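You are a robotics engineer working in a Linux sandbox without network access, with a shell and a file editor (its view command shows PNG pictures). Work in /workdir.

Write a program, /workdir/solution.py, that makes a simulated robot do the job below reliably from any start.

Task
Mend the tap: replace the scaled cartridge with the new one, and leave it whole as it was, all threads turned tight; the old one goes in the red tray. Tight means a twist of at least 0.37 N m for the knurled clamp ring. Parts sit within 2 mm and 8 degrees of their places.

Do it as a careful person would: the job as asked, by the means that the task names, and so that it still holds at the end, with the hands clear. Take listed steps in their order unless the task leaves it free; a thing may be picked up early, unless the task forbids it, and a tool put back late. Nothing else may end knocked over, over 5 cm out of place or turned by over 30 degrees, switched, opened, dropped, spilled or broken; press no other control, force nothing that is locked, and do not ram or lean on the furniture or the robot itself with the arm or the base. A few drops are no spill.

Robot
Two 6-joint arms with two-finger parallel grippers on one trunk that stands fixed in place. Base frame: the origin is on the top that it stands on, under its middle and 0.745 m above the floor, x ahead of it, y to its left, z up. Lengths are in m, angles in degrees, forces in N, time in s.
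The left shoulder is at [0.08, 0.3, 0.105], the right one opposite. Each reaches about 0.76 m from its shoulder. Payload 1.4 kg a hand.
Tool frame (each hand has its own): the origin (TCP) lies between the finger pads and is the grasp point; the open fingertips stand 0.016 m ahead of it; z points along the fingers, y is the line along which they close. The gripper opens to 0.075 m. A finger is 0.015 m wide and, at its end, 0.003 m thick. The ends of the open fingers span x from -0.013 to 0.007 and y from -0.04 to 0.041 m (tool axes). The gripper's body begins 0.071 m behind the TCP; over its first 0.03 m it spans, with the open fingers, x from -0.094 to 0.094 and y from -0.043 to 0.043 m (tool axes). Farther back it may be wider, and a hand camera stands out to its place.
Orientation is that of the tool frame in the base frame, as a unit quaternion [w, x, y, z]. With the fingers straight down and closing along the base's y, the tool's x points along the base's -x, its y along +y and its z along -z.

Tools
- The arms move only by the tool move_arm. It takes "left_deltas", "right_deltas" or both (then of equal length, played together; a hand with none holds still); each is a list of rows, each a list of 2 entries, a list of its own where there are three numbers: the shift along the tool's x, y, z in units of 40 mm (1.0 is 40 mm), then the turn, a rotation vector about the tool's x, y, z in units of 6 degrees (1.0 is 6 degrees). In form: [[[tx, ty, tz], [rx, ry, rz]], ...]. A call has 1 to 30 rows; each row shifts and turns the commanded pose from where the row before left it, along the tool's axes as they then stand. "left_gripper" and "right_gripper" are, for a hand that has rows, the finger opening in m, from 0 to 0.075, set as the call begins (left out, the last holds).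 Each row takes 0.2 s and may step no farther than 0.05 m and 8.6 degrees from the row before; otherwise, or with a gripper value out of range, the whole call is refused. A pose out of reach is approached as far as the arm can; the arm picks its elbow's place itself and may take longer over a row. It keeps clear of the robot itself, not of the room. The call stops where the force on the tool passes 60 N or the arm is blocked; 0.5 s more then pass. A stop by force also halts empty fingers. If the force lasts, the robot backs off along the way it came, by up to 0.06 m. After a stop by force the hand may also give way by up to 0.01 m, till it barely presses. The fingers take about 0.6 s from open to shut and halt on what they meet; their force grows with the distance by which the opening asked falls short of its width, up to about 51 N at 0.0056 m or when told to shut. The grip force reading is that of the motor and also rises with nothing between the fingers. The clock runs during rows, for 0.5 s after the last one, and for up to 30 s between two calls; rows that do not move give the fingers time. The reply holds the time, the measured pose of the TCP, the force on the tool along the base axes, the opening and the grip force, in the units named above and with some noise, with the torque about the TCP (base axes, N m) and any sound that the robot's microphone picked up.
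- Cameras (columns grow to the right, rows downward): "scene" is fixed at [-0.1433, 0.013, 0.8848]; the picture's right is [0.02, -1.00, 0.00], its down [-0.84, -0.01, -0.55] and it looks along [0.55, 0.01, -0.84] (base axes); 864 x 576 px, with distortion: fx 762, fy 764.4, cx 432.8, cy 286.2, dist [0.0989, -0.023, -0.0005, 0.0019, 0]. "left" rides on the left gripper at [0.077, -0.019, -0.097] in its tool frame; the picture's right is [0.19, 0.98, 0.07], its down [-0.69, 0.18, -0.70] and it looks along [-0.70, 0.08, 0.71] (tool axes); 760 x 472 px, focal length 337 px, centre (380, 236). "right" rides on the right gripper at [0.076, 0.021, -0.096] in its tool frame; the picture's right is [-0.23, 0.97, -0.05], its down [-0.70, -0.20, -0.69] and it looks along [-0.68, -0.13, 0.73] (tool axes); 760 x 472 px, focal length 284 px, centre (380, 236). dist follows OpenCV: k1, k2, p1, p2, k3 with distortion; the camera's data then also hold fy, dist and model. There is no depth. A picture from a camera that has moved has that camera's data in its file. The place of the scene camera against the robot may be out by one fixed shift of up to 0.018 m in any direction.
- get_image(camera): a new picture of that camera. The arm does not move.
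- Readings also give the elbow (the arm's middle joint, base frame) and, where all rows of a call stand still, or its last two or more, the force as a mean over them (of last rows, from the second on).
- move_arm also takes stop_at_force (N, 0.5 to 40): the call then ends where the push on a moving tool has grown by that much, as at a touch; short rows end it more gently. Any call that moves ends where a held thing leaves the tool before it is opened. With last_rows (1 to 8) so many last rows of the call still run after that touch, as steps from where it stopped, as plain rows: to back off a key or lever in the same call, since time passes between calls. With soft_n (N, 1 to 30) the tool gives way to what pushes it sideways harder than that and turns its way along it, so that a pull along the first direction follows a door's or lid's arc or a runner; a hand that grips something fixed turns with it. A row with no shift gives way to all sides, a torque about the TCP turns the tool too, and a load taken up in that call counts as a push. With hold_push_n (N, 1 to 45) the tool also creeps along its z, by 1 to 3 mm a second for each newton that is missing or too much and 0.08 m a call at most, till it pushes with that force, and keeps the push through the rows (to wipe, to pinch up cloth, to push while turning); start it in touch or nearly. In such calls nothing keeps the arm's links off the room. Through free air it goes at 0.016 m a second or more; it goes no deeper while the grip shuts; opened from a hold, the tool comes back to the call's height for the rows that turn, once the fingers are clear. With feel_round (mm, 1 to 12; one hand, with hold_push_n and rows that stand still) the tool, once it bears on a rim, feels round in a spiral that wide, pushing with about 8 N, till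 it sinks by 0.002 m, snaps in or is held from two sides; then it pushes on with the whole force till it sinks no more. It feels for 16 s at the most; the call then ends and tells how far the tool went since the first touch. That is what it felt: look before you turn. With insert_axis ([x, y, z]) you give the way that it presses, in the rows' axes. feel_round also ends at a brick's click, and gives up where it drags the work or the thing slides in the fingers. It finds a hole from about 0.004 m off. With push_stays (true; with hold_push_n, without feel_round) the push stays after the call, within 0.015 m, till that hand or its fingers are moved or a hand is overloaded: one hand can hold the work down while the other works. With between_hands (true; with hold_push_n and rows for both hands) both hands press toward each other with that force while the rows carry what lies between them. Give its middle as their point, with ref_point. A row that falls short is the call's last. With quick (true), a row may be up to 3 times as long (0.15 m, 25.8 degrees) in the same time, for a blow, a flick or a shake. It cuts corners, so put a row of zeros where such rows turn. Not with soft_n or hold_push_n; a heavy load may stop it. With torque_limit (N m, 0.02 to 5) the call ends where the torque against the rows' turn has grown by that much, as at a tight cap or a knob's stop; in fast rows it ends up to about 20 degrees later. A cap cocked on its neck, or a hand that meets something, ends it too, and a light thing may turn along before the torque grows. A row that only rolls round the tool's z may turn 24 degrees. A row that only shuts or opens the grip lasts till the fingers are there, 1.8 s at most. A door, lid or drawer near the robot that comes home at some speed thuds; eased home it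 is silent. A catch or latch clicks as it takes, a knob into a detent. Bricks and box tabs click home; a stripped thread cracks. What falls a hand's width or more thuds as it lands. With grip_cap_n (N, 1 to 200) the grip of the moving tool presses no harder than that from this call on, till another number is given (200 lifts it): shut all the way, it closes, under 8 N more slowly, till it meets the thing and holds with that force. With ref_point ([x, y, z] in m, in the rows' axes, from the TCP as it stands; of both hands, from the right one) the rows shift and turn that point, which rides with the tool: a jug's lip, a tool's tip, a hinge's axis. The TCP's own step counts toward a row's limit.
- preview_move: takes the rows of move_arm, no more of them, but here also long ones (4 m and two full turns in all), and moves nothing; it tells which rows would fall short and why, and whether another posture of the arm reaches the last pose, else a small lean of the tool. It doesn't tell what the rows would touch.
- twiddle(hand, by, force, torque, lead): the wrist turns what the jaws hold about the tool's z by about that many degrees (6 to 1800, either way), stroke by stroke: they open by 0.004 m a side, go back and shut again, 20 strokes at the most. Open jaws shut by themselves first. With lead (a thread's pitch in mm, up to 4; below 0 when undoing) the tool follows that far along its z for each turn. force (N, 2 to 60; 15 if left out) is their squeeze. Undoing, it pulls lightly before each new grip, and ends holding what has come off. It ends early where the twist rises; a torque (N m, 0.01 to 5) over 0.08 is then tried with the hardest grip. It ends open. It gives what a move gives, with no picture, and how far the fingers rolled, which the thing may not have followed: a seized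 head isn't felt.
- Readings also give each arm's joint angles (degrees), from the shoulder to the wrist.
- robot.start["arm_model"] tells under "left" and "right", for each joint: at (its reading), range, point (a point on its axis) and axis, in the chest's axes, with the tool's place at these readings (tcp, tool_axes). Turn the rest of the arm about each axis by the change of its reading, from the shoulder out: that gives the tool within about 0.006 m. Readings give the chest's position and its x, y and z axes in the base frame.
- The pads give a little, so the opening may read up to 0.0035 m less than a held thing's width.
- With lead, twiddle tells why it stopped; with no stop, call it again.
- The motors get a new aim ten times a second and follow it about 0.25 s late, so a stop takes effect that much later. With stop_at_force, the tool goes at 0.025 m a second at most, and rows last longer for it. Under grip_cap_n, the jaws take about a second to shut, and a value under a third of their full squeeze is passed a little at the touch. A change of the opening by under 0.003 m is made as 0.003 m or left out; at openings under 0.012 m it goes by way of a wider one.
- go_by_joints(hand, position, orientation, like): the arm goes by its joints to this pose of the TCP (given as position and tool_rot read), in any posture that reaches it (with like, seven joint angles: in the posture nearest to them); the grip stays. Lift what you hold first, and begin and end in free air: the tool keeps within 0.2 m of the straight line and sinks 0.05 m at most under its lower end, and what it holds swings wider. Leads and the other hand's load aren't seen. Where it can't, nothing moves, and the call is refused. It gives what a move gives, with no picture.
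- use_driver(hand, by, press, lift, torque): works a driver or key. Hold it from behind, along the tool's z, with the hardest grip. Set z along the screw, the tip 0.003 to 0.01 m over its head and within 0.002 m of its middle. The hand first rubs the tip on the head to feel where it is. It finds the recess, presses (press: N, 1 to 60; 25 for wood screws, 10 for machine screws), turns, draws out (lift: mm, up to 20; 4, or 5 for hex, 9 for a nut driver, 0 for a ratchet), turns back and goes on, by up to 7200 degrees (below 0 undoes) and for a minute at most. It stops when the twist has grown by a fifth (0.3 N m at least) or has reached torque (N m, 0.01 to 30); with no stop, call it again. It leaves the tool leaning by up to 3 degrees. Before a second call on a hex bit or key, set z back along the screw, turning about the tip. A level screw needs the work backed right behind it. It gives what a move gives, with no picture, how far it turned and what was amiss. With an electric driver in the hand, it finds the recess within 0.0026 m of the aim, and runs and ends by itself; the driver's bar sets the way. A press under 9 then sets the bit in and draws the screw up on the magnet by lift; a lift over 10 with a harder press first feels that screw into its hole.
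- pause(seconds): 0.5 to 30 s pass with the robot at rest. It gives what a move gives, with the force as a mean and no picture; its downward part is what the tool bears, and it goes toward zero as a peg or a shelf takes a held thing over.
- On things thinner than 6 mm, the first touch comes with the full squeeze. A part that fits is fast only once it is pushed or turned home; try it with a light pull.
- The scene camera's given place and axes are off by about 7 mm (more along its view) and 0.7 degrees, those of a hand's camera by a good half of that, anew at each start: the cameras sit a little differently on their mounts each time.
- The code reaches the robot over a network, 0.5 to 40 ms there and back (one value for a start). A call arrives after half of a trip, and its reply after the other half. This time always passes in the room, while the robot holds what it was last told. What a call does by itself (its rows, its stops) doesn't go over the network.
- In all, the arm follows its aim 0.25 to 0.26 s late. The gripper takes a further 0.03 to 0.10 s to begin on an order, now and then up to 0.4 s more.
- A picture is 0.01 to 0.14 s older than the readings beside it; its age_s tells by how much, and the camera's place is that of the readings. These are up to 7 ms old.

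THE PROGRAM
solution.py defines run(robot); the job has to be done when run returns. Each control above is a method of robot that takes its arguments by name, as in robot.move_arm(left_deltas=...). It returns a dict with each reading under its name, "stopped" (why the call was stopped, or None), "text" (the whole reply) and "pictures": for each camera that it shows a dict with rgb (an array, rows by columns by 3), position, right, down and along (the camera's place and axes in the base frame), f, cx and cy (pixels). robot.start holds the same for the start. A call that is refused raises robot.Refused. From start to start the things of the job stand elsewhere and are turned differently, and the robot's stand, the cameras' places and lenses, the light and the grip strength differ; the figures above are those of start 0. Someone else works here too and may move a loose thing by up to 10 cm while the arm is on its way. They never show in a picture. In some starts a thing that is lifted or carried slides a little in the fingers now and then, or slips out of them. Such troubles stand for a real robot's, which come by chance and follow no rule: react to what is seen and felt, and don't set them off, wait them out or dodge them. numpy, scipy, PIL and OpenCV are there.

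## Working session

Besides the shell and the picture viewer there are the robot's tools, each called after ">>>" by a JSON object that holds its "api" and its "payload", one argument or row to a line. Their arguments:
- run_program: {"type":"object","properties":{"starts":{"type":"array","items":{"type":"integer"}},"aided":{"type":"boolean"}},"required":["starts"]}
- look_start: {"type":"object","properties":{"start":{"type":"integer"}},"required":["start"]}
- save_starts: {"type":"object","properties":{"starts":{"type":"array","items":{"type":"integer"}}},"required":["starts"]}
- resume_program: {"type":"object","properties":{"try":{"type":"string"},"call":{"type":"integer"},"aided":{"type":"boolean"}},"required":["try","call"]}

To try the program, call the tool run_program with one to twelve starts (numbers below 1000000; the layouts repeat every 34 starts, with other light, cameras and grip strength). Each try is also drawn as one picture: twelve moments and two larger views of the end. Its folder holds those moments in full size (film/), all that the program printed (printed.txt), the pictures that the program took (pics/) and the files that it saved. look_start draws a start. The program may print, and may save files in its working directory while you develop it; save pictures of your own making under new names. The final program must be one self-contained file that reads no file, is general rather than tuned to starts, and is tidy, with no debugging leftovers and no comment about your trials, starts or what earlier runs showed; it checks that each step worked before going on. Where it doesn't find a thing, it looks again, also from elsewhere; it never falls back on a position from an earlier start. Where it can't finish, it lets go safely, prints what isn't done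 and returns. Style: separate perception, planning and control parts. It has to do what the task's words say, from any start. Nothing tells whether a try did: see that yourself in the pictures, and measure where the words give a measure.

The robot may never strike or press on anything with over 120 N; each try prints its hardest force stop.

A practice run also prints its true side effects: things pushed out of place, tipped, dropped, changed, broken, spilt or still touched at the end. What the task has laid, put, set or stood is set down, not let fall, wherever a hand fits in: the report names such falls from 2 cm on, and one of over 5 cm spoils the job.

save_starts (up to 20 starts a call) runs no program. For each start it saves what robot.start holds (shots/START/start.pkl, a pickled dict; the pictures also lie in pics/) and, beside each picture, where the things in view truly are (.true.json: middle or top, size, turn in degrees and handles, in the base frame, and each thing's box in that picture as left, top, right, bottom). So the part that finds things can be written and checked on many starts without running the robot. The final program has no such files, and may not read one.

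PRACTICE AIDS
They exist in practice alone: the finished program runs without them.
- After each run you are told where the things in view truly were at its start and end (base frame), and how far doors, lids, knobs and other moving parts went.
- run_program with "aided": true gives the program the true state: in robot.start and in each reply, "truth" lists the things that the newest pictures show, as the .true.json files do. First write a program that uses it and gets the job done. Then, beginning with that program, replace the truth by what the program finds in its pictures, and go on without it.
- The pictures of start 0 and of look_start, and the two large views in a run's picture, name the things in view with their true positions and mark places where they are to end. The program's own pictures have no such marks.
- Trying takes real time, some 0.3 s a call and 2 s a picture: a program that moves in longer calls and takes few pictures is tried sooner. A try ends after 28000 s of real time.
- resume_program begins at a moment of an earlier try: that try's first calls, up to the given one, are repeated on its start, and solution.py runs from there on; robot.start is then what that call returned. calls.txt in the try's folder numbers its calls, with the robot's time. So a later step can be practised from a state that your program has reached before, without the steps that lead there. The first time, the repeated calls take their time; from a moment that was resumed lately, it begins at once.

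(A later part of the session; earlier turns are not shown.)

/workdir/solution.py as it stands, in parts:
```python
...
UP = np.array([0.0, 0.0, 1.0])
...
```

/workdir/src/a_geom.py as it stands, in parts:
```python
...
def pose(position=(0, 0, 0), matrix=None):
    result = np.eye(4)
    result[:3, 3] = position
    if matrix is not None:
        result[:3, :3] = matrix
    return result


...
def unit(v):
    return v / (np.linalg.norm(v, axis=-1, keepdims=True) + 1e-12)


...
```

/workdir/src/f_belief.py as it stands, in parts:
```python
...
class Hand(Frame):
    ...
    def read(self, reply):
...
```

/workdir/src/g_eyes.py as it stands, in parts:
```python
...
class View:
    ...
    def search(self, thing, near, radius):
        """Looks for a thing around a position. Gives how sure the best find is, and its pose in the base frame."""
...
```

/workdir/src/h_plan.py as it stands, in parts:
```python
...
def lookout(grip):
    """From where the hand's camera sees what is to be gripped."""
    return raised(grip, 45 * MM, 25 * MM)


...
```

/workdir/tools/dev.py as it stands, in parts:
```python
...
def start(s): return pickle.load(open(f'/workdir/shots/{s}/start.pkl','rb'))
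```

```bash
        return sum(self.cost(self.world.left, shift(z=height) @ seated, part.model.width + 0.02, self.on_tap())
                   for height in (0, part.model.lift + 12 * MM))

    def cost_to_pick(self, hand, part, grips):
        targets = part.place @ np.array(grips)
        ignore = self.on_tap() if part.parent is self.world.tap else [part]
        opening = min(part.model.width + 0.02, OPEN)
        return (self.cost(hand, targets, opening, ignore)
                + 0.5 * self.cost(hand, [lookout(T) for T in targets], OPEN, ignore))

    def grips(self, part, leans):
        """The grips of a part by lean and direction, and a cost for leaning otherwise than usual."""
        leans = np.array(leans) * DEG
        grips = np.array([[part.model.grip(direction, lean) for direction in part.model.directions] for lean in leans])
        return grips, 6 * (leans[:, None] - self.LEAN) ** 2

    def grip_to_remove(self, part):
        grips, costs = self.grips(part, (22, 30, 38, 45))
        costs = costs + self.cost_on_tap(part, grips) + self.cost_to_pick(self.world.left, part, grips)
        if part is self.world.old:
            costs += [[min(self.tray_spots(self.world.left, part, row[0])[1].min(), 8)] for row in grips]
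        return cheapest(grips.reshape(-1, 4, 4), costs.ravel(), "grip the " + part.name)

    def grip_to_fit(self, part):
        """A grip for a standing part, if possible one with which it can go on the tap."""
        grips, costs = self.grips(part, (-2, 6, 14, 22, 30))
        later = self.cost_on_tap(part, grips)
        if not part.model.period:
            later = later.min(1, keepdims=True)
        costs = costs + np.minimum(later, 12) + self.cost_to_pick(self.world.left, part, grips)
        return cheapest(grips.reshape(-1, 4, 4), costs.ravel(), "grip the " + part.name)

    def fitting_turn(self, part):
        """By how much a held part is best turned against the tap, or None if it cannot go on as it is held."""
        angles = [0.0] if part.model.period else part.model.directions
        costs = self.cost_on_tap(part, [turn(z=angle) @ inverse(part.pose) for angle in angles])
        return angles[np.argmin(costs)] if np.isfinite(costs.min()) else None

    def stroke(self, longest=170 * DEG):
        """The lean, and the lowest and highest direction, between which the left hand can turn the ring."""
        ring, hand, step = self.world.ring, self.world.left, 5 * DEG
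        ahead = bearing(-apply(inverse(self.world.tap.place), hand.chain.foot))
        angles = ahead + np.arange(-19, 20) * step
        options = []
        for lean in (16 * DEG, self.LEAN, 28 * DEG):
            grips = np.array([ring.model.grip(angle, lean) for angle in angles])
            costs = self.cost(hand, self.world.tap.place @ shift(z=ring.model.seat + 10 * MM) @ grips, OPEN,
                              self.on_tap())
            for first, last in itertools.combinations(range(len(angles)), 2):
                if 5 <= last - first <= round(longest / step):
                    options.append((costs[first:last + 1].max() - 0.12 * (last - first) + abs(lean - 18 * DEG),
                                    lean, angles[first], angles[last]))
        return cheapest(options, [option[0] for option in options], "turn the ring")[1:]

    def spots(self, hand, part, grip, positions, position_costs):
        """Upright poses of a part at the given positions, and what each costs with that grip."""
        positions = np.c_[positions[:, :2], self.world.floor(positions)]
        rim = length(part.model.hull[part.model.hull[:, 2] < 5 * MM, :2]).max()
        room = np.minimum(*(self.gap(positions + UP * height, [part]) for height in (0.005, 0.06))) - rim
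        costs = position_costs + np.where(room > 8 * MM, 3 * np.maximum(1 - room / 0.035, 0) ** 2, np.inf)
        chosen = np.argsort(costs)[:70]
        places = np.array([[pose(p) @ turn(z=angle) for angle in np.arange(18) * 20 * DEG] for p in positions[chosen]])
        costs = costs[chosen, None] + self.cost(hand, places @ grip, min(part.model.width + 0.025, OPEN), [part])
        places, costs = places.reshape(-1, 4, 4), costs.ravel()
        best = np.argsort(costs)[:150]
        places, costs = places[best], costs[best]
        room = self.gap(np.array([apply(T, part.model.hull) for T in places]), [part]).min(1)
        costs += np.where(room > 5 * MM, 3 * np.maximum(1 - room / 0.025, 0) ** 2, np.inf)
        return places, costs + 0.5 * self.cost(hand, [lookout(T @ grip) for T in places], OPEN, [part])

    def grid_in(self, tray, step):
        x, y = (np.arange(-(half // step), half // step + 1) * step for half in tray.model.half)
        return apply(tray.place, [(a, b, 0) for a in x for b in y])

    def tray_spots(self, hand, part, grip):
        tray = self.world.red_tray
        positions = self.grid_in(tray, 12 * MM)
        return self.spots(hand, part, grip, positions, 10 * length(positions - tray.position))

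    def parking(self, hand, part):
        """Where to stand a held part until it is needed."""
        positions = self.grid_in(self.world.grey_tray, 14 * MM)
        reach = length((positions - hand.chain.foot)[:, :2])
        places, costs = self.spots(hand, part, inverse(part.pose), positions, ((reach - 0.3) / 0.12) ** 2)
        if part.model.period:
            costs -= 1.5 * (places[:, :2, 1] * unit((places[:, :3, 3] - hand.chain.foot)[:, :2])).sum(1)
        return cheapest(places, costs, "put the " + part.name + " down")
E
cat > src/i_control.py <<'E'


# ======================================================================================
# Control of one arm, whose joints are springs with friction
# ======================================================================================

FAST, NEAR, SLOW = (0.042, 8.2 * DEG), (0.016, 6 * DEG), (0.004, 2 * DEG)


class Dropped(Trouble):
    """What the hand held has left it."""


class Arm:
    """Moves an arm along joint readings. A pace is the longest shift and turn of one row."""
    STIFFNESS = np.array([80.0, 80.0, 80.0, 30.0, 30.0, 10.0])
    FRICTION = np.array([0.1, 0.24, 0.27, 0.22, 0.1, 0.15]) * DEG

    def __init__(self, robot, world, hand):
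        self.robot, self.world, self.hand, self.side, self.chain = robot, world, hand, hand.side, hand.chain
        self.aim, self.sag, self.way = hand.joints, np.zeros(6), np.zeros(6)
        self.reply = robot.start

    def take(self, reply):
        self.reply = reply
        for hand in self.world.hands:
            hand.read(reply)

    def holds(self, part):
        return abs(self.hand.opening - part.model.width) < 3 * MM and self.reply[self.side + "_finger_force"] > 3

    def regain(self):
        """After a stop it is not known what the arm is told, so it is told to stay where it is."""
        self.aim = self.hand.joints
        try:
            self.take(self.robot.go_by_joints(hand=self.side, position=list(self.reply[self.side + "_position"]),
                                              orientation=list(self.reply[self.side + "_tool_rot"]),
                                              like=list(self.reply[self.side + "_joint angles"])))
        except self.robot.Refused:
            pass

    def send(self, aims, opening=None, **options):
        """Plays one row to each aim."""
        poses = self.chain.forward(np.vstack([self.aim, aims]))
        rows = [[(step[:3] / 0.04).tolist(), (step[3:] / (6 * DEG)).tolist()]
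                for step in np.round(as_six(inverse(poses[:-1]) @ poses[1:]), 9)]
        if opening is not None:
            options[self.side + "_gripper"] = float(np.clip(opening, 0, OPEN))
        for first in range(0, len(rows), 30):
            self.take(self.robot.move_arm(**{self.side + "_deltas": rows[first:first + 30]}, **options))
            self.aim = aims[:first + 30][-1]
            problem = self.reply["stopped"] or ("out of reach" in self.reply["text"] and "a pose was out of reach")
            if problem:
                self.regain()
            held = self.world.held_by(self.hand)
            if held and self.hand.opening < held.model.width - 5 * MM:
                held.lose()
                raise Dropped("the " + held.name + " slipped out of the fingers")
            if problem:
                raise Trouble(str(problem))

    def follow(self, way, lead, pace, **options):
        """Goes along joint readings, with an aim that leads them by so much at the end."""
        way = np.vstack([self.hand.joints, way])

        def rows_needed(joints):
            poses = self.chain.forward(joints)
            steps = as_six(inverse(poses[:-1]) @ poses[1:])
            return np.r_[0, np.cumsum(np.maximum(length(steps[:, :3]) / pace[0], length(steps[:, 3:]) / pace[1]) + 1e-9)]

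        share = rows_needed(way)[:, None] / rows_needed(way)[-1]
        aims = np.clip(way + (1 - share) * (self.aim - way[0]) + share * lead,
                       self.chain.low + 0.3 * DEG, self.chain.high - 0.3 * DEG)
        aims[0] = self.aim
        gone = rows_needed(aims)
        speeds = np.ones(1) if gone[-1] < 0.6 else np.r_[0.7, np.ones(int(np.ceil(max(gone[-1] - 1.1, 0)))), 0.45]
        marks = np.cumsum(speeds) / speeds.sum() * gone[-1]
        self.send(np.array([np.interp(marks, gone, column) for column in aims.T]).T, **options)

    def through(self, targets):
        """The joint readings for a run of true tool poses."""
        joints, short = self.hand.readings_for(targets, self.hand.joints)
        if short.max() > 1 * MM or self.chain.margin(joints[-1]) < -1 * DEG:
            raise Trouble("a pose is out of reach")
        return joints

    def line(self, target):
        return self.through([blend(self.hand.place, target, share) for share in np.linspace(0.1, 1, 10)])

    def lead_for(self, way):
        """By how much the aim has to lead so that friction stops each joint at the end of the way."""
        gaps = way[-1] - np.vstack([self.hand.joints, way])
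        for joint, column in enumerate(gaps.T):
            clear = column[np.abs(column) > min(0.5 * DEG, np.abs(column).max() * 0.9)]
            if len(clear) and abs(clear[-1]) > 0.04 * DEG:
                self.way[joint] = np.sign(clear[-1])
        return self.sag + self.way * self.FRICTION

    def move(self, way, pace, **options):
        """Moves through free air, and learns from where the arm comes to rest."""
        self.follow(way, self.lead_for(way), pace, **options)
        self.sag = np.clip(self.sag + 0.6 * np.clip(way[-1] - self.hand.joints, -0.5 * DEG, 0.5 * DEG), -DEG, DEG)

    def slide(self, target, pace=NEAR, **options):
        self.move(self.line(target), pace, **options)

    def settle(self, target, tolerance, tries=3):
        """Corrects the hand's place until it is within the tolerance sideways, and twice that in height."""
        for _ in range(tries):
            if length((target[:3, 3] - self.hand.position) * [1, 1, 0.5]) < tolerance:
                return
            self.slide(target)

    def bear(self, way, up=0.0, twist=0.0, pace=NEAR, **options):
        """Goes along joint readings and ends up pressing upward (N) and twisting about the vertical (N m)."""
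        slopes = self.chain.slopes(way[-1] + self.hand.offsets)[1]
        self.follow(way, self.lead_for(way) + (slopes[2] * up + slopes[5] * twist) / self.STIFFNESS, pace, **options)

    def effort(self):
        """The force and torque that the joints' springs now put on the tool, along the base axes."""
        slopes = self.chain.slopes(self.hand.joints + self.hand.offsets)[1]
        return np.linalg.solve(slopes.T, (self.aim - self.sag - self.hand.joints) * self.STIFFNESS)

    def relax(self):
        self.follow([self.hand.joints], self.sag, FAST)

    def fingers(self, opening, force=200):
        self.send([self.aim], opening, grip_cap_n=force)

    def touch_down(self, target, deepest=20 * MM):
        """Lowers the hand to a pose, and on below it, until something stops it. Tells whether something did."""
        for depth in np.arange(4 * MM, deepest, 4 * MM):
            self.bear(self.line(raised(target, -depth)), pace=SLOW)
            if self.hand.position[2] > target[2, 3] - depth + 2.5 * MM:
                return True
        return False
E
cat > src/j_job.py <<'E'


# ======================================================================================
# The job
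# ======================================================================================

class Missing(Trouble):
    """A thing is not where it was believed to be."""

    def __init__(self, thing):
        super().__init__("the " + thing.name + " is not where it was")
        self.thing = thing


class Job:
    HOLD_FORCE, PULL_FORCE, TIGHT = 22.0, 36.0, 0.65

    def __init__(self, robot):
        self.robot, self.world = robot, World(robot.start)
        self.plan, self.tap = Planner(self.world), self.world.tap
        self.arms = self.left, self.right = [Arm(robot, self.world, hand) for hand in self.world.hands]
        self.helping = None

    # ---- looking ----

    def view(self, name):
        return View(self.world, name, self.robot.get_image(camera=name)["pictures"][name])

    def look(self, arm, *needed, also=()):
        """Takes a picture with a hand's camera and follows things in it; the needed ones must be there."""
        view = self.view(arm.side)
        for thing in needed:
            if view.follow(thing) is False:
                raise Missing(thing)
        for thing in filter(self.world.known, also):
            view.follow(thing)
        return view

    def spot(self, thing, views, near, radius):
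        """Searches pictures for a thing, and tells whether it was found."""
        for view in views:
            sureness, place = view.search(thing, near, radius)
            if sureness > 0.42:
                self.world.stand(thing, place, doubt((20, 20, 0.7), (0.2, 0.2, 6)))
                if view.follow(thing):
                    return True
                thing.lose()
        return False

    def seek(self, thing, near, radius):
        """Looks for a thing, from more and more places."""
        middle = np.array([0.32, 0.1, 0.0])
        outlooks = [(None, near)] + [(arm, point) for point in (near, middle + [0, 0.2, 0], middle - [0, 0.2, 0])
                                     for arm in self.arms]
        for arm, point in outlooks:
            if arm:
                self.clear_view()
                try:
                    self.travel(arm, self.plan.viewpoint(arm.hand, point * [1, 1, 0], 0.4, (12, 24), [thing]))
                except Trouble:
                    continue
            if self.spot(thing, map(self.view, ["scene"] + ([arm.side] if arm else [])), near, radius):
                return
        raise Trouble("the " + thing.name + " cannot be found")

    def survey(self):
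        world = self.world
        for arm in self.arms:
            View(world, arm.side, self.robot.start["pictures"][arm.side]).check_mount()
        first = View(world, "scene", self.robot.start["pictures"]["scene"])
        middle = np.array([0.32, 0.1, 0.0])
        for thing in (world.tap, world.red_tray, world.new):
            self.spot(thing, [first], middle, 1.0)
        self.clear_view()
        for thing in (world.tap, world.red_tray, world.new):
            if not world.known(thing):
                self.seek(thing, middle, 1.0)
        self.seek(world.grey_tray, world.new.position, 0.2)
        for arm in self.arms:
            self.travel(arm, self.plan.viewpoint(arm.hand, self.tap.position + UP * 0.07, 0.32, (12, 24, 36),
                                                 self.plan.on_tap()))
            view = self.view(arm.side)
            view.check_mount()
            if not view.follow(self.tap):
                raise Missing(self.tap)
            for thing in (world.new, world.grey_tray, world.red_tray):
                view.follow(thing)

    def find_key(self, part):
        """Finds which way the lug of a standing cartridge points, looking from as many sides as that takes."""
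        headings, used = np.arange(0, 360, 4) * DEG, []
        scores = np.zeros(len(headings))
        for _ in range(4):
            target = self.plan.viewpoint(self.world.left, part.position + UP * 0.035, 0.19, ignore=[part],
                                         directions=lambda a: sum((6 * np.exp(-2 * wrap(a - b) ** 2) for b in used), 0 * a))
            used.append(bearing(-target[:3, 0]))
            self.travel(self.left, target, OPEN)
            scores += self.look(self.left, part).key_scores(part, headings)
            best = headings[np.argmax(scores)]
            part.pose = part.pose @ turn(z=best - heading(part.place))
            part.loosen(doubt(0, (0, 0, 2)))
            if scores.max() - scores[np.abs(wrap(headings - best)) > 25 * DEG].max() > 12:
                return

    # ---- moving about ----

    def travel(self, arm, target, opening=None):
        arm.move(self.plan.route(arm.hand, target, opening), FAST, opening=opening)

    def stop_helping(self):
        if self.helping == "holding":
            self.helping = None
            self.right.relax()
            self.right.slide(raised(self.world.right.place, 0.015) @ shift(z=-0.05))
        self.helping = None

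    def clear_view(self):
        self.stop_helping()
        for arm in (self.right, self.left):
            if length(self.plan.rest(arm.hand)[:3, 3] - arm.hand.position) > 0.03:
                self.travel(arm, self.plan.rest(arm.hand))

    def hold_tap(self):
        """The right hand presses the tap's plate to the table, and stays so."""
        if self.helping == "holding":
            return
        arm = self.right
        spot = inverse(self.tap.place) @ self.plan.hold(arm.hand)
        self.travel(arm, raised(self.tap.place @ spot, 0.02) @ shift(z=-0.07), 0.0)
        self.look(arm, self.tap)
        arm.slide(raised(self.tap.place @ spot, 0.008) @ shift(z=-0.008))
        self.look(arm, self.tap)
        self.helping = "holding"
        if not arm.touch_down(self.tap.place @ spot, 13 * MM):
            raise Missing(self.tap)
        arm.bear([arm.hand.joints], up=-self.HOLD_FORCE)

    def watch_tap(self):
        """The right hand looks at the top of the tap, across the left camera's line of sight."""
        if self.helping != "watching":
            self.stop_helping()
            along = bearing(self.tap.position - self.world.left.chain.foot)
            self.travel(self.right, self.plan.viewpoint(self.world.right, self.tap.position + UP * 0.11, 0.28, (34, 42),
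                                                        self.plan.on_tap(), lambda a: 2 * np.cos(a - along) ** 2), OPEN)
            self.helping = "watching"

    # ---- handling a part ----

    def close_on(self, arm, part):
        """Shuts the fingers, which draw the part to their middle and square it up."""
        arm.fingers(0.0)
        if not arm.holds(part):
            arm.fingers(part.model.width + 0.02)
            raise Trouble("the fingers did not get hold of the " + part.name)
        held = part.within(arm.hand)
        direction = bearing(-inverse(held)[:3, 0])
        if len(part.model.directions) == 4:
            direction -= wrap(direction, np.pi / 2)
        middle = apply(held, UP * (part.model.tips + 8 * MM)) * [1, 0, 1]
        held = (pose(middle) @ inverse(leaning(direction, np.arctan2(-held[0, 2], -held[2, 2])))
                @ shift(z=-part.model.tips - 8 * MM))
        part.attach(arm.hand, held, doubt((0.8, 0.15, 0.8), (0.4, 1.2, 0.4), inverse(held)) + doubt(0, (0, 0, 1.5)))

    def grasp(self, arm, part, grip):
        guide = self.tap if part.seated else part
        self.travel(arm, lookout(part.place @ grip), OPEN)
        self.look(arm, guide)
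        arm.settle(lookout(part.place @ grip), 6 * MM)
        arm.slide(raised(part.place @ grip, 16 * MM), opening=part.model.width + 0.025)
        self.look(arm, guide)
        arm.slide(part.place @ grip)
        arm.settle(part.place @ grip, 1 * MM)
        self.close_on(arm, part)

    def set_down(self, arm, part, place, guide):
        """Stands a held part at a place, which is kept in its relation to a guiding thing."""
        world, spot = self.world, inverse(guide.place) @ place

        def target():
            there = guide.place @ spot
            return shift(*there[:2, 3], world.floor(there[:3, 3])) @ turn(z=heading(there)) @ inverse(part.pose)

        self.travel(arm, raised(target(), 45 * MM))
        self.look(arm, guide, also=[part])
        arm.slide(raised(target(), 7 * MM))
        if not arm.touch_down(target()):
            raise Trouble("nothing was felt under the " + part.name)
        there = shift(*part.position[:2], world.floor(part.position)) @ turn(z=heading(part.place))
        world.stand(part, there, doubt((1, 1, 0.5), (0.2, 0.2, 2)), inherited=(1, 1, 0, 0, 0, 1))
        arm.fingers(part.model.width + 0.02)
        arm.slide(raised(arm.hand.place, 22 * MM))
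        arm.slide(raised(arm.hand.place, 23 * MM, 25 * MM))
        self.look(arm, part)

    def park(self, arm, part):
        self.set_down(arm, part, self.plan.parking(arm.hand, part), self.world.grey_tray)

    def rise_of(self, part):
        return part.within(self.tap)[2, 3] - part.model.seat

    # ---- taking apart ----

    def pull_off(self, part):
        """Pulls straight up, a little harder whenever the part does not come."""
        arm, start, force, risen = self.left, self.world.left.place, 4.0, 0.0
        while risen < part.model.travel + 3 * MM:
            if force > self.PULL_FORCE:
                arm.relax()
                self.world.seat(part)
                arm.fingers(part.model.width + 0.02)
                raise Trouble("the " + part.name + " does not come off")
            arm.bear(arm.line(raised(start, risen)), up=force)
            before, risen = risen, arm.hand.position[2] - start[2, 3]
            force += 3.0 if risen < before + 3 * MM else 0.0
        arm.slide(raised(start, max(risen, part.model.lift + 15 * MM)))
        self.look(arm, self.tap, also=[part])

    def ring_grip(self, direction, lean, rise):
        return self.tap.place @ shift(z=RING.seat + rise) @ RING.grip(direction, lean)

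    def ring_arc(self, first, last, lean, rise, end_rise):
        shares = np.linspace(0, 1, 25)[1:]
        return self.left.through([self.ring_grip(first + s * (last - first), lean, rise + s * (end_rise - rise))
                                  for s in shares])

    def reach_ring(self, direction, lean, rise):
        self.travel(self.left, lookout(self.ring_grip(direction, lean, rise)), OPEN)
        self.look(self.left, self.tap)
        self.left.slide(self.ring_grip(direction, lean, rise + 10 * MM))

    def grip_ring(self, before, direction, lean, rise, force=200):
        """Swings the open hand round the ring and grips it anew."""
        arm = self.left
        arm.move(self.ring_arc(before, direction, lean, rise + 3 * MM, rise), FAST)
        self.look(arm, self.tap, also=[self.world.ring])
        arm.settle(self.ring_grip(direction, lean, rise), 0.9 * MM, 2)
        arm.fingers(0.0, force)
        if not arm.holds(self.world.ring):
            arm.fingers(OPEN)
            raise Trouble("the fingers did not get hold of the clamp ring")

    def unscrew_ring(self):
        arm, ring = self.left, self.world.ring
        lean, low, high = self.plan.stroke()
        direction, rise = (low + high) / 2, self.rise_of(ring)
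        self.reach_ring(direction, lean, rise)
        for _ in range(int(6 * 2 * np.pi / (high - low))):
            ring.attach(self.tap, shift(z=RING.seat + rise), doubt((0.2, 0.2, 1), 0.3))
            self.grip_ring(direction, low, lean, rise)
            after = min(rise + (high - low) * THREAD_LEAD, THREAD_LENGTH)
            arm.bear(self.ring_arc(low, high, lean, rise, after), pace=FAST)
            direction, rise, start = high, after, arm.hand.place
            if rise > 0.6 * THREAD_LENGTH:
                arm.bear([arm.hand.joints], up=4.0)
                if arm.hand.position[2] > start[2, 3] + 4 * MM:
                    held = inverse(RING.grip(high, lean))
                    ring.attach(arm.hand, held, doubt((0.8, 0.15, 1.2), (0.4, 1.2, 0.4), inverse(held)))
                    arm.move(self.ring_arc(high, (low + high) / 2, lean, rise + 12 * MM, RING.lift + 12 * MM), FAST)
                    self.look(arm, self.tap, also=[ring])
                    return
                arm.relax()
            arm.fingers(RING.width + 0.018)
        raise Trouble("the clamp ring does not come off")

    def take_off(self, part):
        if part.parent is self.tap:
            self.hold_tap()
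            if part is self.world.ring:
                self.unscrew_ring()
            else:
                self.grasp(self.left, part, self.plan.grip_to_remove(part))
                self.pull_off(part)
        if part.parent is self.world.left and part is not self.world.old:
            self.park(self.left, part)

    def discard(self, part):
        tray = self.world.red_tray
        self.stop_helping()
        self.travel(self.right, self.plan.rest(self.world.right), OPEN)
        place = cheapest(*self.plan.tray_spots(self.world.left, part, inverse(part.pose)), "reach the red tray")
        self.set_down(self.left, part, place, tray)
        if self.world.inside(tray, part.position) < 0.02:
            raise Trouble("the old cartridge is not in the red tray")

    # ---- putting together ----

    def fetch(self, part):
        """Picks a part up so that it can go on the tap, and tells how it is to be turned there."""
        for _ in range(3):
            if part.parent is not self.world.left:
                if part is self.world.new:
                    self.find_key(part)
                self.grasp(self.left, part, self.plan.grip_to_fit(part))
                self.left.slide(raised(self.world.left.place, 25 * MM))
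            angle = self.plan.fitting_turn(part)
            if angle is not None:
                return angle
            self.park(self.left, part)
        raise Trouble("the " + part.name + " cannot be held so that it fits")

    def look_from_both_sides(self, part):
        self.look(self.right, also=[self.tap, part])
        self.look(self.left, self.tap, also=[part])

    def line_up(self, part, angle):
        """Brings a held part over its seat, just short of where it begins to fit."""
        arm, model = self.left, part.model

        def target(rise):
            return self.tap.place @ shift(z=model.seat + rise) @ turn(z=angle) @ inverse(part.pose)

        self.travel(arm, target(model.lift + 14 * MM))
        self.look_from_both_sides(part)
        arm.settle(target(model.lift + 10 * MM), 4 * MM)
        for _ in range(4):
            arm.slide(target(model.travel + 3.5 * MM))
            arm.settle(target(model.travel + 3.5 * MM), 0.35 * MM)
            self.look_from_both_sides(part)
            if length(part.within(self.tap)[:2, 3]) < 1.0 * MM:
                break
        arm.settle(target(model.travel + 2.5 * MM), 0.3 * MM)

    def push_home(self, part, hardest):
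        """Pushes straight down, harder whenever the part does not go on."""
        arm, start, first = self.left, self.world.left.place, self.rise_of(part)
        arm.bear(arm.line(raised(start, -8 * MM)), pace=SLOW)
        force = 3.0
        while force <= hardest:
            before = self.rise_of(part)
            arm.bear(arm.line(raised(start, max(before - 6 * MM, 0) - first)), up=-force, pace=(0.008, 3 * DEG))
            force += 4.0 if self.rise_of(part) > before - 3 * MM else 0.0
        arm.relax()

    def let_go_on_tap(self, part):
        there = part.within(self.tap)
        part.attach(self.tap, there, doubt((0.7, 0.7, 2), 1.5))
        self.left.fingers(part.model.width + 0.02)
        self.left.slide(raised(self.world.left.place, 22 * MM))
        self.left.slide(raised(self.world.left.place, 15 * MM, 25 * MM), opening=OPEN)
        self.look_from_both_sides(part)

    def confirm_seated(self, part):
        there = part.within(self.tap)
        if (abs(self.rise_of(part)) > 1.3 * MM or length(there[:2, 3]) > 1.5 * MM or tilt(there) > 4 * DEG
                or (part.model.period and abs(heading(there)) > 6 * DEG)):
            raise Trouble("the " + part.name + " does not sit in its place")
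        self.world.seat(part)

    def screw_on_ring(self):
        arm, ring = self.left, self.world.ring
        self.hold_tap()
        lean, low, high = self.plan.stroke()
        direction, rise = (low + high) / 2, min(self.rise_of(ring), THREAD_LENGTH)
        self.reach_ring(direction, lean, rise)
        for _ in range(int(5 * 2 * np.pi / (high - low))):
            ring.attach(self.tap, shift(z=RING.seat + rise), doubt((0.2, 0.2, 1), 0.3))
            self.grip_ring(direction, high, lean, rise, 9)
            after = max(rise - (high - low) * THREAD_LEAD, 0)
            arm.bear([arm.hand.joints], up=-2.0)
            arm.bear(self.ring_arc(high, low, lean, rise, after), up=-2.0, pace=FAST)
            direction, rise, snug = low, after, arm.effort()[5] < -0.25
            arm.relax()
            arm.fingers(RING.width + 0.018)
            if snug:
                break
        middle = (low + high) / 2
        self.grip_ring(direction, middle + 20 * DEG, lean, 0)
        for twist in np.minimum(np.arange(2, 14) * 0.2, self.TIGHT):
            before = bearing(-arm.hand.within(self.tap)[:3, 0])
            arm.bear(arm.line(self.ring_grip(before, lean, 0)), twist=-twist)
            if twist == self.TIGHT and abs(wrap(bearing(-arm.hand.within(self.tap)[:3, 0]) - before)) < 0.3 * DEG:
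                break
        arm.relax()
        self.let_go_on_tap(ring)

    def put_on(self, part, hardest):
        angle = self.fetch(part)
        self.watch_tap()
        self.line_up(part, angle)
        self.push_home(part, hardest)
        self.let_go_on_tap(part)
        if part is self.world.ring:
            self.screw_on_ring()
        self.confirm_seated(part)

    # ---- the whole job ----

    def steps(self):
        world = self.world
        return [("find the tap, the trays and the new cartridge", self.survey),
                ("take off the lever", self.take_off, world.lever),
                ("take off the dome", self.take_off, world.dome),
                ("unscrew the clamp ring", self.take_off, world.ring),
                ("pull out the old cartridge", self.take_off, world.old),
                ("put the old cartridge in the red tray", self.discard, world.old),
                ("fit the new cartridge", self.put_on, world.new, 32),
                ("screw the clamp ring tight", self.put_on, world.ring, 4),
                ("put on the dome", self.put_on, world.dome, 16),
                ("put on the lever", self.put_on, world.lever, 36)]

    def attempt(self, action, *arguments):
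        action(*arguments)

    def withdraw(self):
        self.clear_view()


def run(robot):
    job = Job(robot)
    steps = job.steps()
    try:
        while steps:
            job.attempt(*steps[0][1:])
            steps.pop(0)
        print("The tap is mended.")
    except (Trouble, robot.Refused) as trouble:
        print("Stopped:", trouble)
        print("Not done:", "; ".join(step[0] for step in steps))
    job.withdraw()
E
sed -i 's/^PLATE_TOP = 20.4 \* MM/PLATE_TOP = 20.4 * MM\nTHREAD_LENGTH, THREAD_LEAD = 3.2 * MM, 1.5 * MM \/ (2 * np.pi)/' src/d_models.py
cat > tools/t_plan.py <<'E'
exec(open('/workdir/tools/dev.py').read())
def put(h,T,w=None):
    h.joints=h.readings_for(T)[0][0]; h.correct(np.zeros(12))
    if w is not None: h.opening=w
def desc(h,T):
    return '%d/%d'%(wrap(bearing(-T[:3,0])-bearing(T[:3,3]-h.chain.foot))/DEG,round(np.arcsin(-T[2,0])/DEG))
for s in eval(sys.argv[1]):
    W=World(start(s)); T=truth(s); P=Planner(W); o=[]; t0=time.time(); L,R=W.hands
    if 'new cartridge' not in T: continue
    W.table.pose=shift(z=T['spare basin mixer']['foot_top_z'][0])
    for th,n in ((W.tap,'spare basin mixer'),(W.grey_tray,'grey spares tray'),(W.red_tray,'red tray'),(W.new,'new cartridge')): W.stand(th,true_pose(T[n]),doubt(1,1))
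    worst=[]
    def go(h,X,w=None):
        way=P.route(h,X,w); c=P.clearance(h,way,w,travelling=True); worst.append(int(c.min()*1000)); put(h,X,w)
    try:
        go(L,P.rest(L)); go(R,P.rest(R))
        for h in (L,R): go(h,P.viewpoint(h,W.tap.position+UP*0.07,0.32,(12,24,36),P.on_tap()))
        H=P.hold(R); go(R,raised(H,0.02)@shift(z=-0.07),0); put(R,H,0); o.append('hold %d/%d/%d'%(wrap(bearing(H[:3,2])-bearing(W.tap.position-R.chain.foot))/DEG,180-tilt(H)/DEG,R.joints[5]/DEG))
        for p in (W.lever,W.dome,W.ring,W.old):
            if p is W.ring:
                lean,a,b=P.stroke(); ah=bearing(-apply(inverse(W.tap.place),L.chain.foot)); o.append('stroke %d:%d..%d'%(round(lean/DEG),round((a-ah)/DEG),round((b-ah)/DEG))); g=RING.grip((a+b)/2,lean)
            else: g=P.grip_to_remove(p)
            G=p.place@g; go(L,lookout(G),OPEN); put(L,raised(G,p.model.lift+0.015),p.model.width); p.attach(L,inverse(g),doubt(1,1)); o.append(p.name[:3]+' '+desc(L,G))
            if L.chain.margin(L.joints)<DEG: o.append('LIFT!')
            if p is W.old:
                put(R,raised(H,0.015)@shift(z=-0.05)); go(R,P.rest(R),OPEN); pl,c=P.tray_spots(L,p,g); X=cheapest(pl,c,'tray'); o.append('c%.1f off%d'%(c.min(),length(X[:2,3]-W.red_tray.position[:2])*1000))
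            else: X=P.parking(L,p)
            go(L,raised(X@g,0.045)); W.stand(p,X,doubt(1,1)); put(L,lookout(X@g)); o.append('>r%d %s'%(length((X[:3,3]-L.chain.foot)[:2])*100,desc(L,X@g)))
        go(L,P.viewpoint(L,W.new.position+UP*0.035,0.19,ignore=[W.new]),OPEN)
        for p in (W.new,W.ring,W.dome,W.lever):
            g=P.grip_to_fit(p); G=p.place@g; go(L,lookout(G),OPEN); put(L,raised(G,0.025),p.model.width); p.attach(L,inverse(g),doubt(1,1)); a=P.fitting_turn(p)
            if p is W.new:
                o.append('new r%d '%(length((G[:3,3]-L.chain.foot)[:2])*100)+desc(L,G))
                if a is None:
                    X=P.parking(L,p); W.stand(p,X,doubt(1,1)); g=P.grip_to_fit(p); p.attach(L,inverse(g),doubt(1,1)); a=P.fitting_turn(p); o.append('REGRIP')
                al=bearing(W.tap.position-L.chain.foot); go(R,P.viewpoint(R,W.tap.position+UP*0.11,0.28,(34,42),P.on_tap(),lambda a:2*np.cos(a-al)**2))
            X=W.tap.place@shift(z=p.model.seat+p.model.lift+0.014)@turn(z=a)@g; go(L,X); o.append('>'+desc(L,X)); W.seat(p)
    except Trouble as e: o.append('TROUBLE '+str(e))
    print(s,*o,'minclr',min(worst),np.argmin(worst),'%.0fs'%(time.time()-t0),flush=True)
E
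export OMP_NUM_THREADS=1 OPENBLAS_NUM_THREADS=1; python3 tools/t_plan.py "range(17)" > /tmp/o1 2>&1 & python3 tools/t_plan.py "range(17,34)" > /tmp/o2 2>&1; wait; cat /tmp/o1 /tmp/o2
```

```text
Traceback (most recent call last):
  File "/workdir/tools/t_plan.py", line 22, in <module>
    else: g=P.grip_to_remove(p)
            ~~~~~~~~~~~~~~~~^^^
  File "/workdir/src/h_plan.py", line 151, in grip_to_remove
    costs = costs + self.cost_on_tap(part, grips) + self.cost_to_pick(self.world.left, part, grips)
                                                    ~~~~~~~~~~~~~~~~~^^^^^^^^^^^^^^^^^^^^^^^^^^^^^^
  File "/workdir/src/h_plan.py", line 141, in cost_to_pick
    + 0.5 * self.cost(hand, [lookout(T) for T in targets], OPEN, ignore))
                             ~~~~~~~^^^
  File "/workdir/src/h_plan.py", line 17, in lookout
    return raised(grip, 45 * MM, 25 * MM)
  File "/workdir/src/h_plan.py", line 12, in raised
    return pose(unit(T[:3, 0] * [1, 1, 0]) * back + UP * height) @ T
                     ~~~~~~~~~^~~~~~~~~~~
ValueError: operands could not be broadcast together with shapes (3,4) (3,) 
Traceback (most recent call last):
  File "/workdir/tools/t_plan.py", line 22, in <module>
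    else: g=P.grip_to_remove(p)
            ~~~~~~~~~~~~~~~~^^^
  File "/workdir/src/h_plan.py", line 151, in grip_to_remove
    costs = costs + self.cost_on_tap(part, grips) + self.cost_to_pick(self.world.left, part, grips)
                                                    ~~~~~~~~~~~~~~~~~^^^^^^^^^^^^^^^^^^^^^^^^^^^^^^
  File "/workdir/src/h_plan.py", line 141, in cost_to_pick
    + 0.5 * self.cost(hand, [lookout(T) for T in targets], OPEN, ignore))
                             ~~~~~~~^^^
  File "/workdir/src/h_plan.py", line 17, in lookout
    return raised(grip, 45 * MM, 25 * MM)
  File "/workdir/src/h_plan.py", line 12, in raised
    return pose(unit(T[:3, 0] * [1, 1, 0]) * back + UP * height) @ T
                     ~~~~~~~~~^~~~~~~~~~~
ValueError: operands could not be broadcast together with shapes (3,4) (3,) 
```

```bash
cd /workdir && cat > tools/ed.py <<'E'
def ed(f,*pairs):
    p='/workdir/'+(f if '/' in f else __import__('glob').glob('src/'+f+'_*.py',root_dir='/workdir')[0]); s=open(p).read()
    for a,b in zip(pairs[::2],pairs[1::2]):
        if s.count(a)!=1: print('EDIT FAILED',f,s.count(a),repr(a[:90])); continue
        s=s.replace(a,b)
    open(p,'w').write(s)
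def method(f,name,new):
    """replace (or delete) a def by name"""
    import re,glob
    p=glob.glob('/workdir/src/'+f+'_*.py')[0]; s=open(p).read()
    m=list(re.finditer(r'^( *)def '+name+r'\(',s,re.M))
    if len(m)!=1: print('METHOD FAILED',name,len(m)); return
    m=m[0]; n=len(m.group(1)); e=re.search(r'\n\n+(?= {0,%d}\S)'%n,s[m.start():])
    end=m.start()+e.start()+1 if e else len(s)
    new=new.strip('\n')
    open(p,'w').write(s[:m.start()]+new+'\n'+s[end:] if new else s[:m.start()].rstrip('\n')+'\n'+s[end:])
E
python3 - <<'E'
exec(open('tools/ed.py').read())
ed('h','''    return pose(unit(T[:3, 0] * [1, 1, 0]) * back + UP * height) @ T
''','''    T = np.array(T)
    T[..., :3, 3] += unit(T[..., :3, 0] * [1, 1, 0]) * back + UP * height
    return T
''','[lookout(T) for T in targets]','lookout(targets)','[lookout(T @ grip) for T in places]','lookout(places @ grip)')
E
export OMP_NUM_THREADS=1 OPENBLAS_NUM_THREADS=1; python3 tools/t_plan.py "range(17)" > /tmp/o1 2>&1 & python3 tools/t_plan.py "range(17,34)" > /tmp/o2 2>&1; wait; cat /tmp/o1 /tmp/o2 | sed 's#/22##g; s/stroke //; s/hold //; s/ cla [-0-9/]*//; s/ dom [-0-9/]*//'
```

```text
0 29/52/51 lev -3 >r37 -7 >r38 5 16:-85..85 >r44 22/16 old 6 c0.0 off0 >r36 -13 new r30 75 >6 >-13 >-13 >-3 minclr 12 18 6s
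1 20/46/59 lev 15 >r26 -13 >r26 -38 16:-85..85 >r19 77/16 old 35 c0.0 off0 >r45 -7 new r11 -77/-2 REGRIP >35/14 >25/14 >25/14 >25/14 minclr 6 15 5s
2 29/46/52 lev -4 >r27 -17 >r27 50 16:-85..85 >r26 -61/16 old 5 c0.0 off0 >r47 7 new r16 23/14 >5/14 >15/14 >25/14 >-4 minclr 13 17 5s
3 29/46/53 lev 13 >r30 -10 >r30 -56 16:-85..85 >r21 -74/16 old 33 c0.0 off0 >r48 4 new r18 -20/14 >32/14 >3 >3 >13 minclr 13 17 4s
4 20/46/54 lev 2 >r37 -6 >r37 -35 22:-75..75 >r44 -7 old 12 c0.0 off0 >r47 6 new r30 -6 >12 >2 >2 >2 minclr 12 18 5s
5 TROUBLE no reachable pose to look from minclr 91 0 0s
6 TROUBLE no reachable pose to look from minclr 96 0 0s
7 29/46/52 lev 3 >r30 -26 >r34 -34 16:-85..85 >r27 2/16 old 23 c0.0 off0 >r49 -1 new r20 27 REGRIP >-66/30 >-6 >-6 >13 minclr 14 13 5s
8 29/46/53 lev 30 >r30 -20 >r31 -57 22:-80..80 >r24 -17 old -39 c0.0 off0 >r51 -7 new r17 18 >50 >10/14 >30 >30 minclr -10 17 5s
9 40/46/36 lev 24 >r30 -29 >r21 52 16:-85..85 >r30 54/16 old 44 c0.0 off0 >r44 -8 new r16 74 >-45 >24/14 >24/14 >24/14 minclr 8 18 5s
10 20/46/58 lev 29 >r29 -9 >r30 -26 16:-85..85 >r16 -40/16 old -40 c0.0 off0 >r51 0 new r21 -2 >-40 >29/14 >29/14 >29/14 minclr 6 18 5s
11 20/46/53 lev 36 >r29 -11 >r30 -60 16:-85..85 >r26 81/16 old -33 c0.0 off0 >r52 2 new r20 -49 >-33 >6 >-33/30 >36/14 minclr 10 18 4s
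12 30/46/51 lev 41 >r33 -37 >r34 -67 16:-85..85 >r28 67/16 old -28 c0.0 off0 >r47 -6 new r23 0/30 >61/30 >21/14 >31/14 >41/14 minclr -12 17 5s
13 29/46/50 lev 14 >r31 -35 >r21 -62 16:-85..85 >r28 -76/16 old 34 c0.0 off0 >r50 2 new r20 45 >34 >14/14 >14/14 >14/14 minclr 6 17 6s
14 40/46/39 lev 17 >r26 -9 >r26 -53 16:-85..85 >r16 58/16 old 37 c0.0 off0 >r47 0 TROUBLE no reachable pose to grip the new cartridge minclr 14 12 3s
16 20/46/61 lev 20 >r28 -18 >r26 -64 16:-85..85 >r19 -52/16 old 40 c0.0 off0 >r43 8 new r12 79/14 >-49/14 >20/14 >30/14 >20/14 minclr 3 18 5s
17 30/46/55 lev 24 >r31 -21 >r29 7 16:-85..85 >r37 9/16 old 44 c0.0 off0 >r40 -8 new r21 -71 >44 >4 >4 >24 minclr 1 17 4s
18 40/46/40 lev 31 >r30 -16 >r33 -37 16:-80..80 >r24 80/16 old -38 c0.0 off0 >r47 9 new r21 -42 >-38 >20/14 >20/14 >31 minclr 8 18 5s
19 20/46/56 lev 28 >r25 -14 >r24 -48 16:-85..85 >r16 -75/16 old -40 c0.0 off0 >r48 7 new r14 82/14 >-40/14 >-21/30 >-21/30 >48/6 minclr 0 17 5s
20 20/46/58 lev -3 >r36 -4 >r34 16 16:-85..85 >r41 30/16 old 16 c0.0 off0 >r42 -12 new r30 80/30 >-73/30 >-3 >36/14 >-3 minclr 14 13 5s
21 20/46/53 lev 12 >r26 -14 >r25 60 16:-85..85 >r14 81/16 old 32 c1.7 off33 TROUBLE a pose is out of reach minclr 17 11 3s
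22 30/46/54 lev 2 >r31 6 >r28 -9 16:-85..85 >r30 -64/16 old 22 c0.0 off0 >r37 0 new r21 22/30 >-67/30 >2 >2 >2 minclr 13 19 3s
23 20/52/63 lev 19 >r39 0 >r38 28 16:-85..85 >r46 16/16 old 40/45 c0.0 off0 >r42 4/45 new r32 -6 >-50 >-20 >19/14 >19 minclr 12 18 5s
24 29/46/46 lev 38 >r28 -14 >r27 50 16:-85..85 >r17 -47/16 old -30 c0.0 off0 >r45 -1 new r14 -66 >-30 >0 >0 >38/14 minclr 9 18 5s
25 30/52/50 lev 3 >r38 12 >r39 -20 16:-85..85 >r45 3/16 old -6 c0.0 off0 >r40 0 new r31 -37 REGRIP >-6 >22/14 >22/14 >-6 minclr 12 18 5s
26 30/52/50 lev -4 >r38 6 >r40 19 16:-85..85 >r45 34/16 old -24 c0.0 off0 >r42 0 new r32 -66 >-24 >-14 >-14 >-4 minclr 13 17 6s
27 20/46/60 lev 29 >r27 -20 >r26 53 16:-85..85 >r16 -45/16 old -40 c0.0 off0 >r51 -2 new r13 82 >-40 >19/14 >19/14 >28/14 minclr 4 18 6s
28 29/46/54 lev 0 >r33 -16 >r31 -64 16:-85..85 >r24 49/16 old 20/45 c0.0 off0 >r38 2/45 new r17 12/6 REGRIP >20 >0/14 >0 >10 minclr 13 17 4s
29 30/52/50 lev 23 >r30 -15 >r29 -41 16:-85..85 >r18 -42/16 old 43 c0.0 off0 >r51 5 new r20 -28 REGRIP >43 >-6 >-6 >23 minclr 14 17 5s
30 30/46/52 lev 31 >r32 -30 >r35 -48 16:-85..85 >r39 20/16 old -38 c0.0 off0 >r45 -6 new r23 -20 >-38 >11/14 >21/14 >31/14 minclr 11 18 4s
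31 29/46/54 lev 0 >r28 -22 >r32 12 16:-85..85 >r35 40/16 old 10 c0.0 off0 >r46 2 new r19 27 REGRIP >10 >0/14 >0 >10 minclr 13 17 4s
33 20/52/64 lev 13 >r42 -32 >r42 -32 16:-85..85 >r48 17/16 old 33 c0.0 off0 >r45 0 new r34 67 >33 >32/14 >32/14 >22/14 minclr 13 17 6s
```

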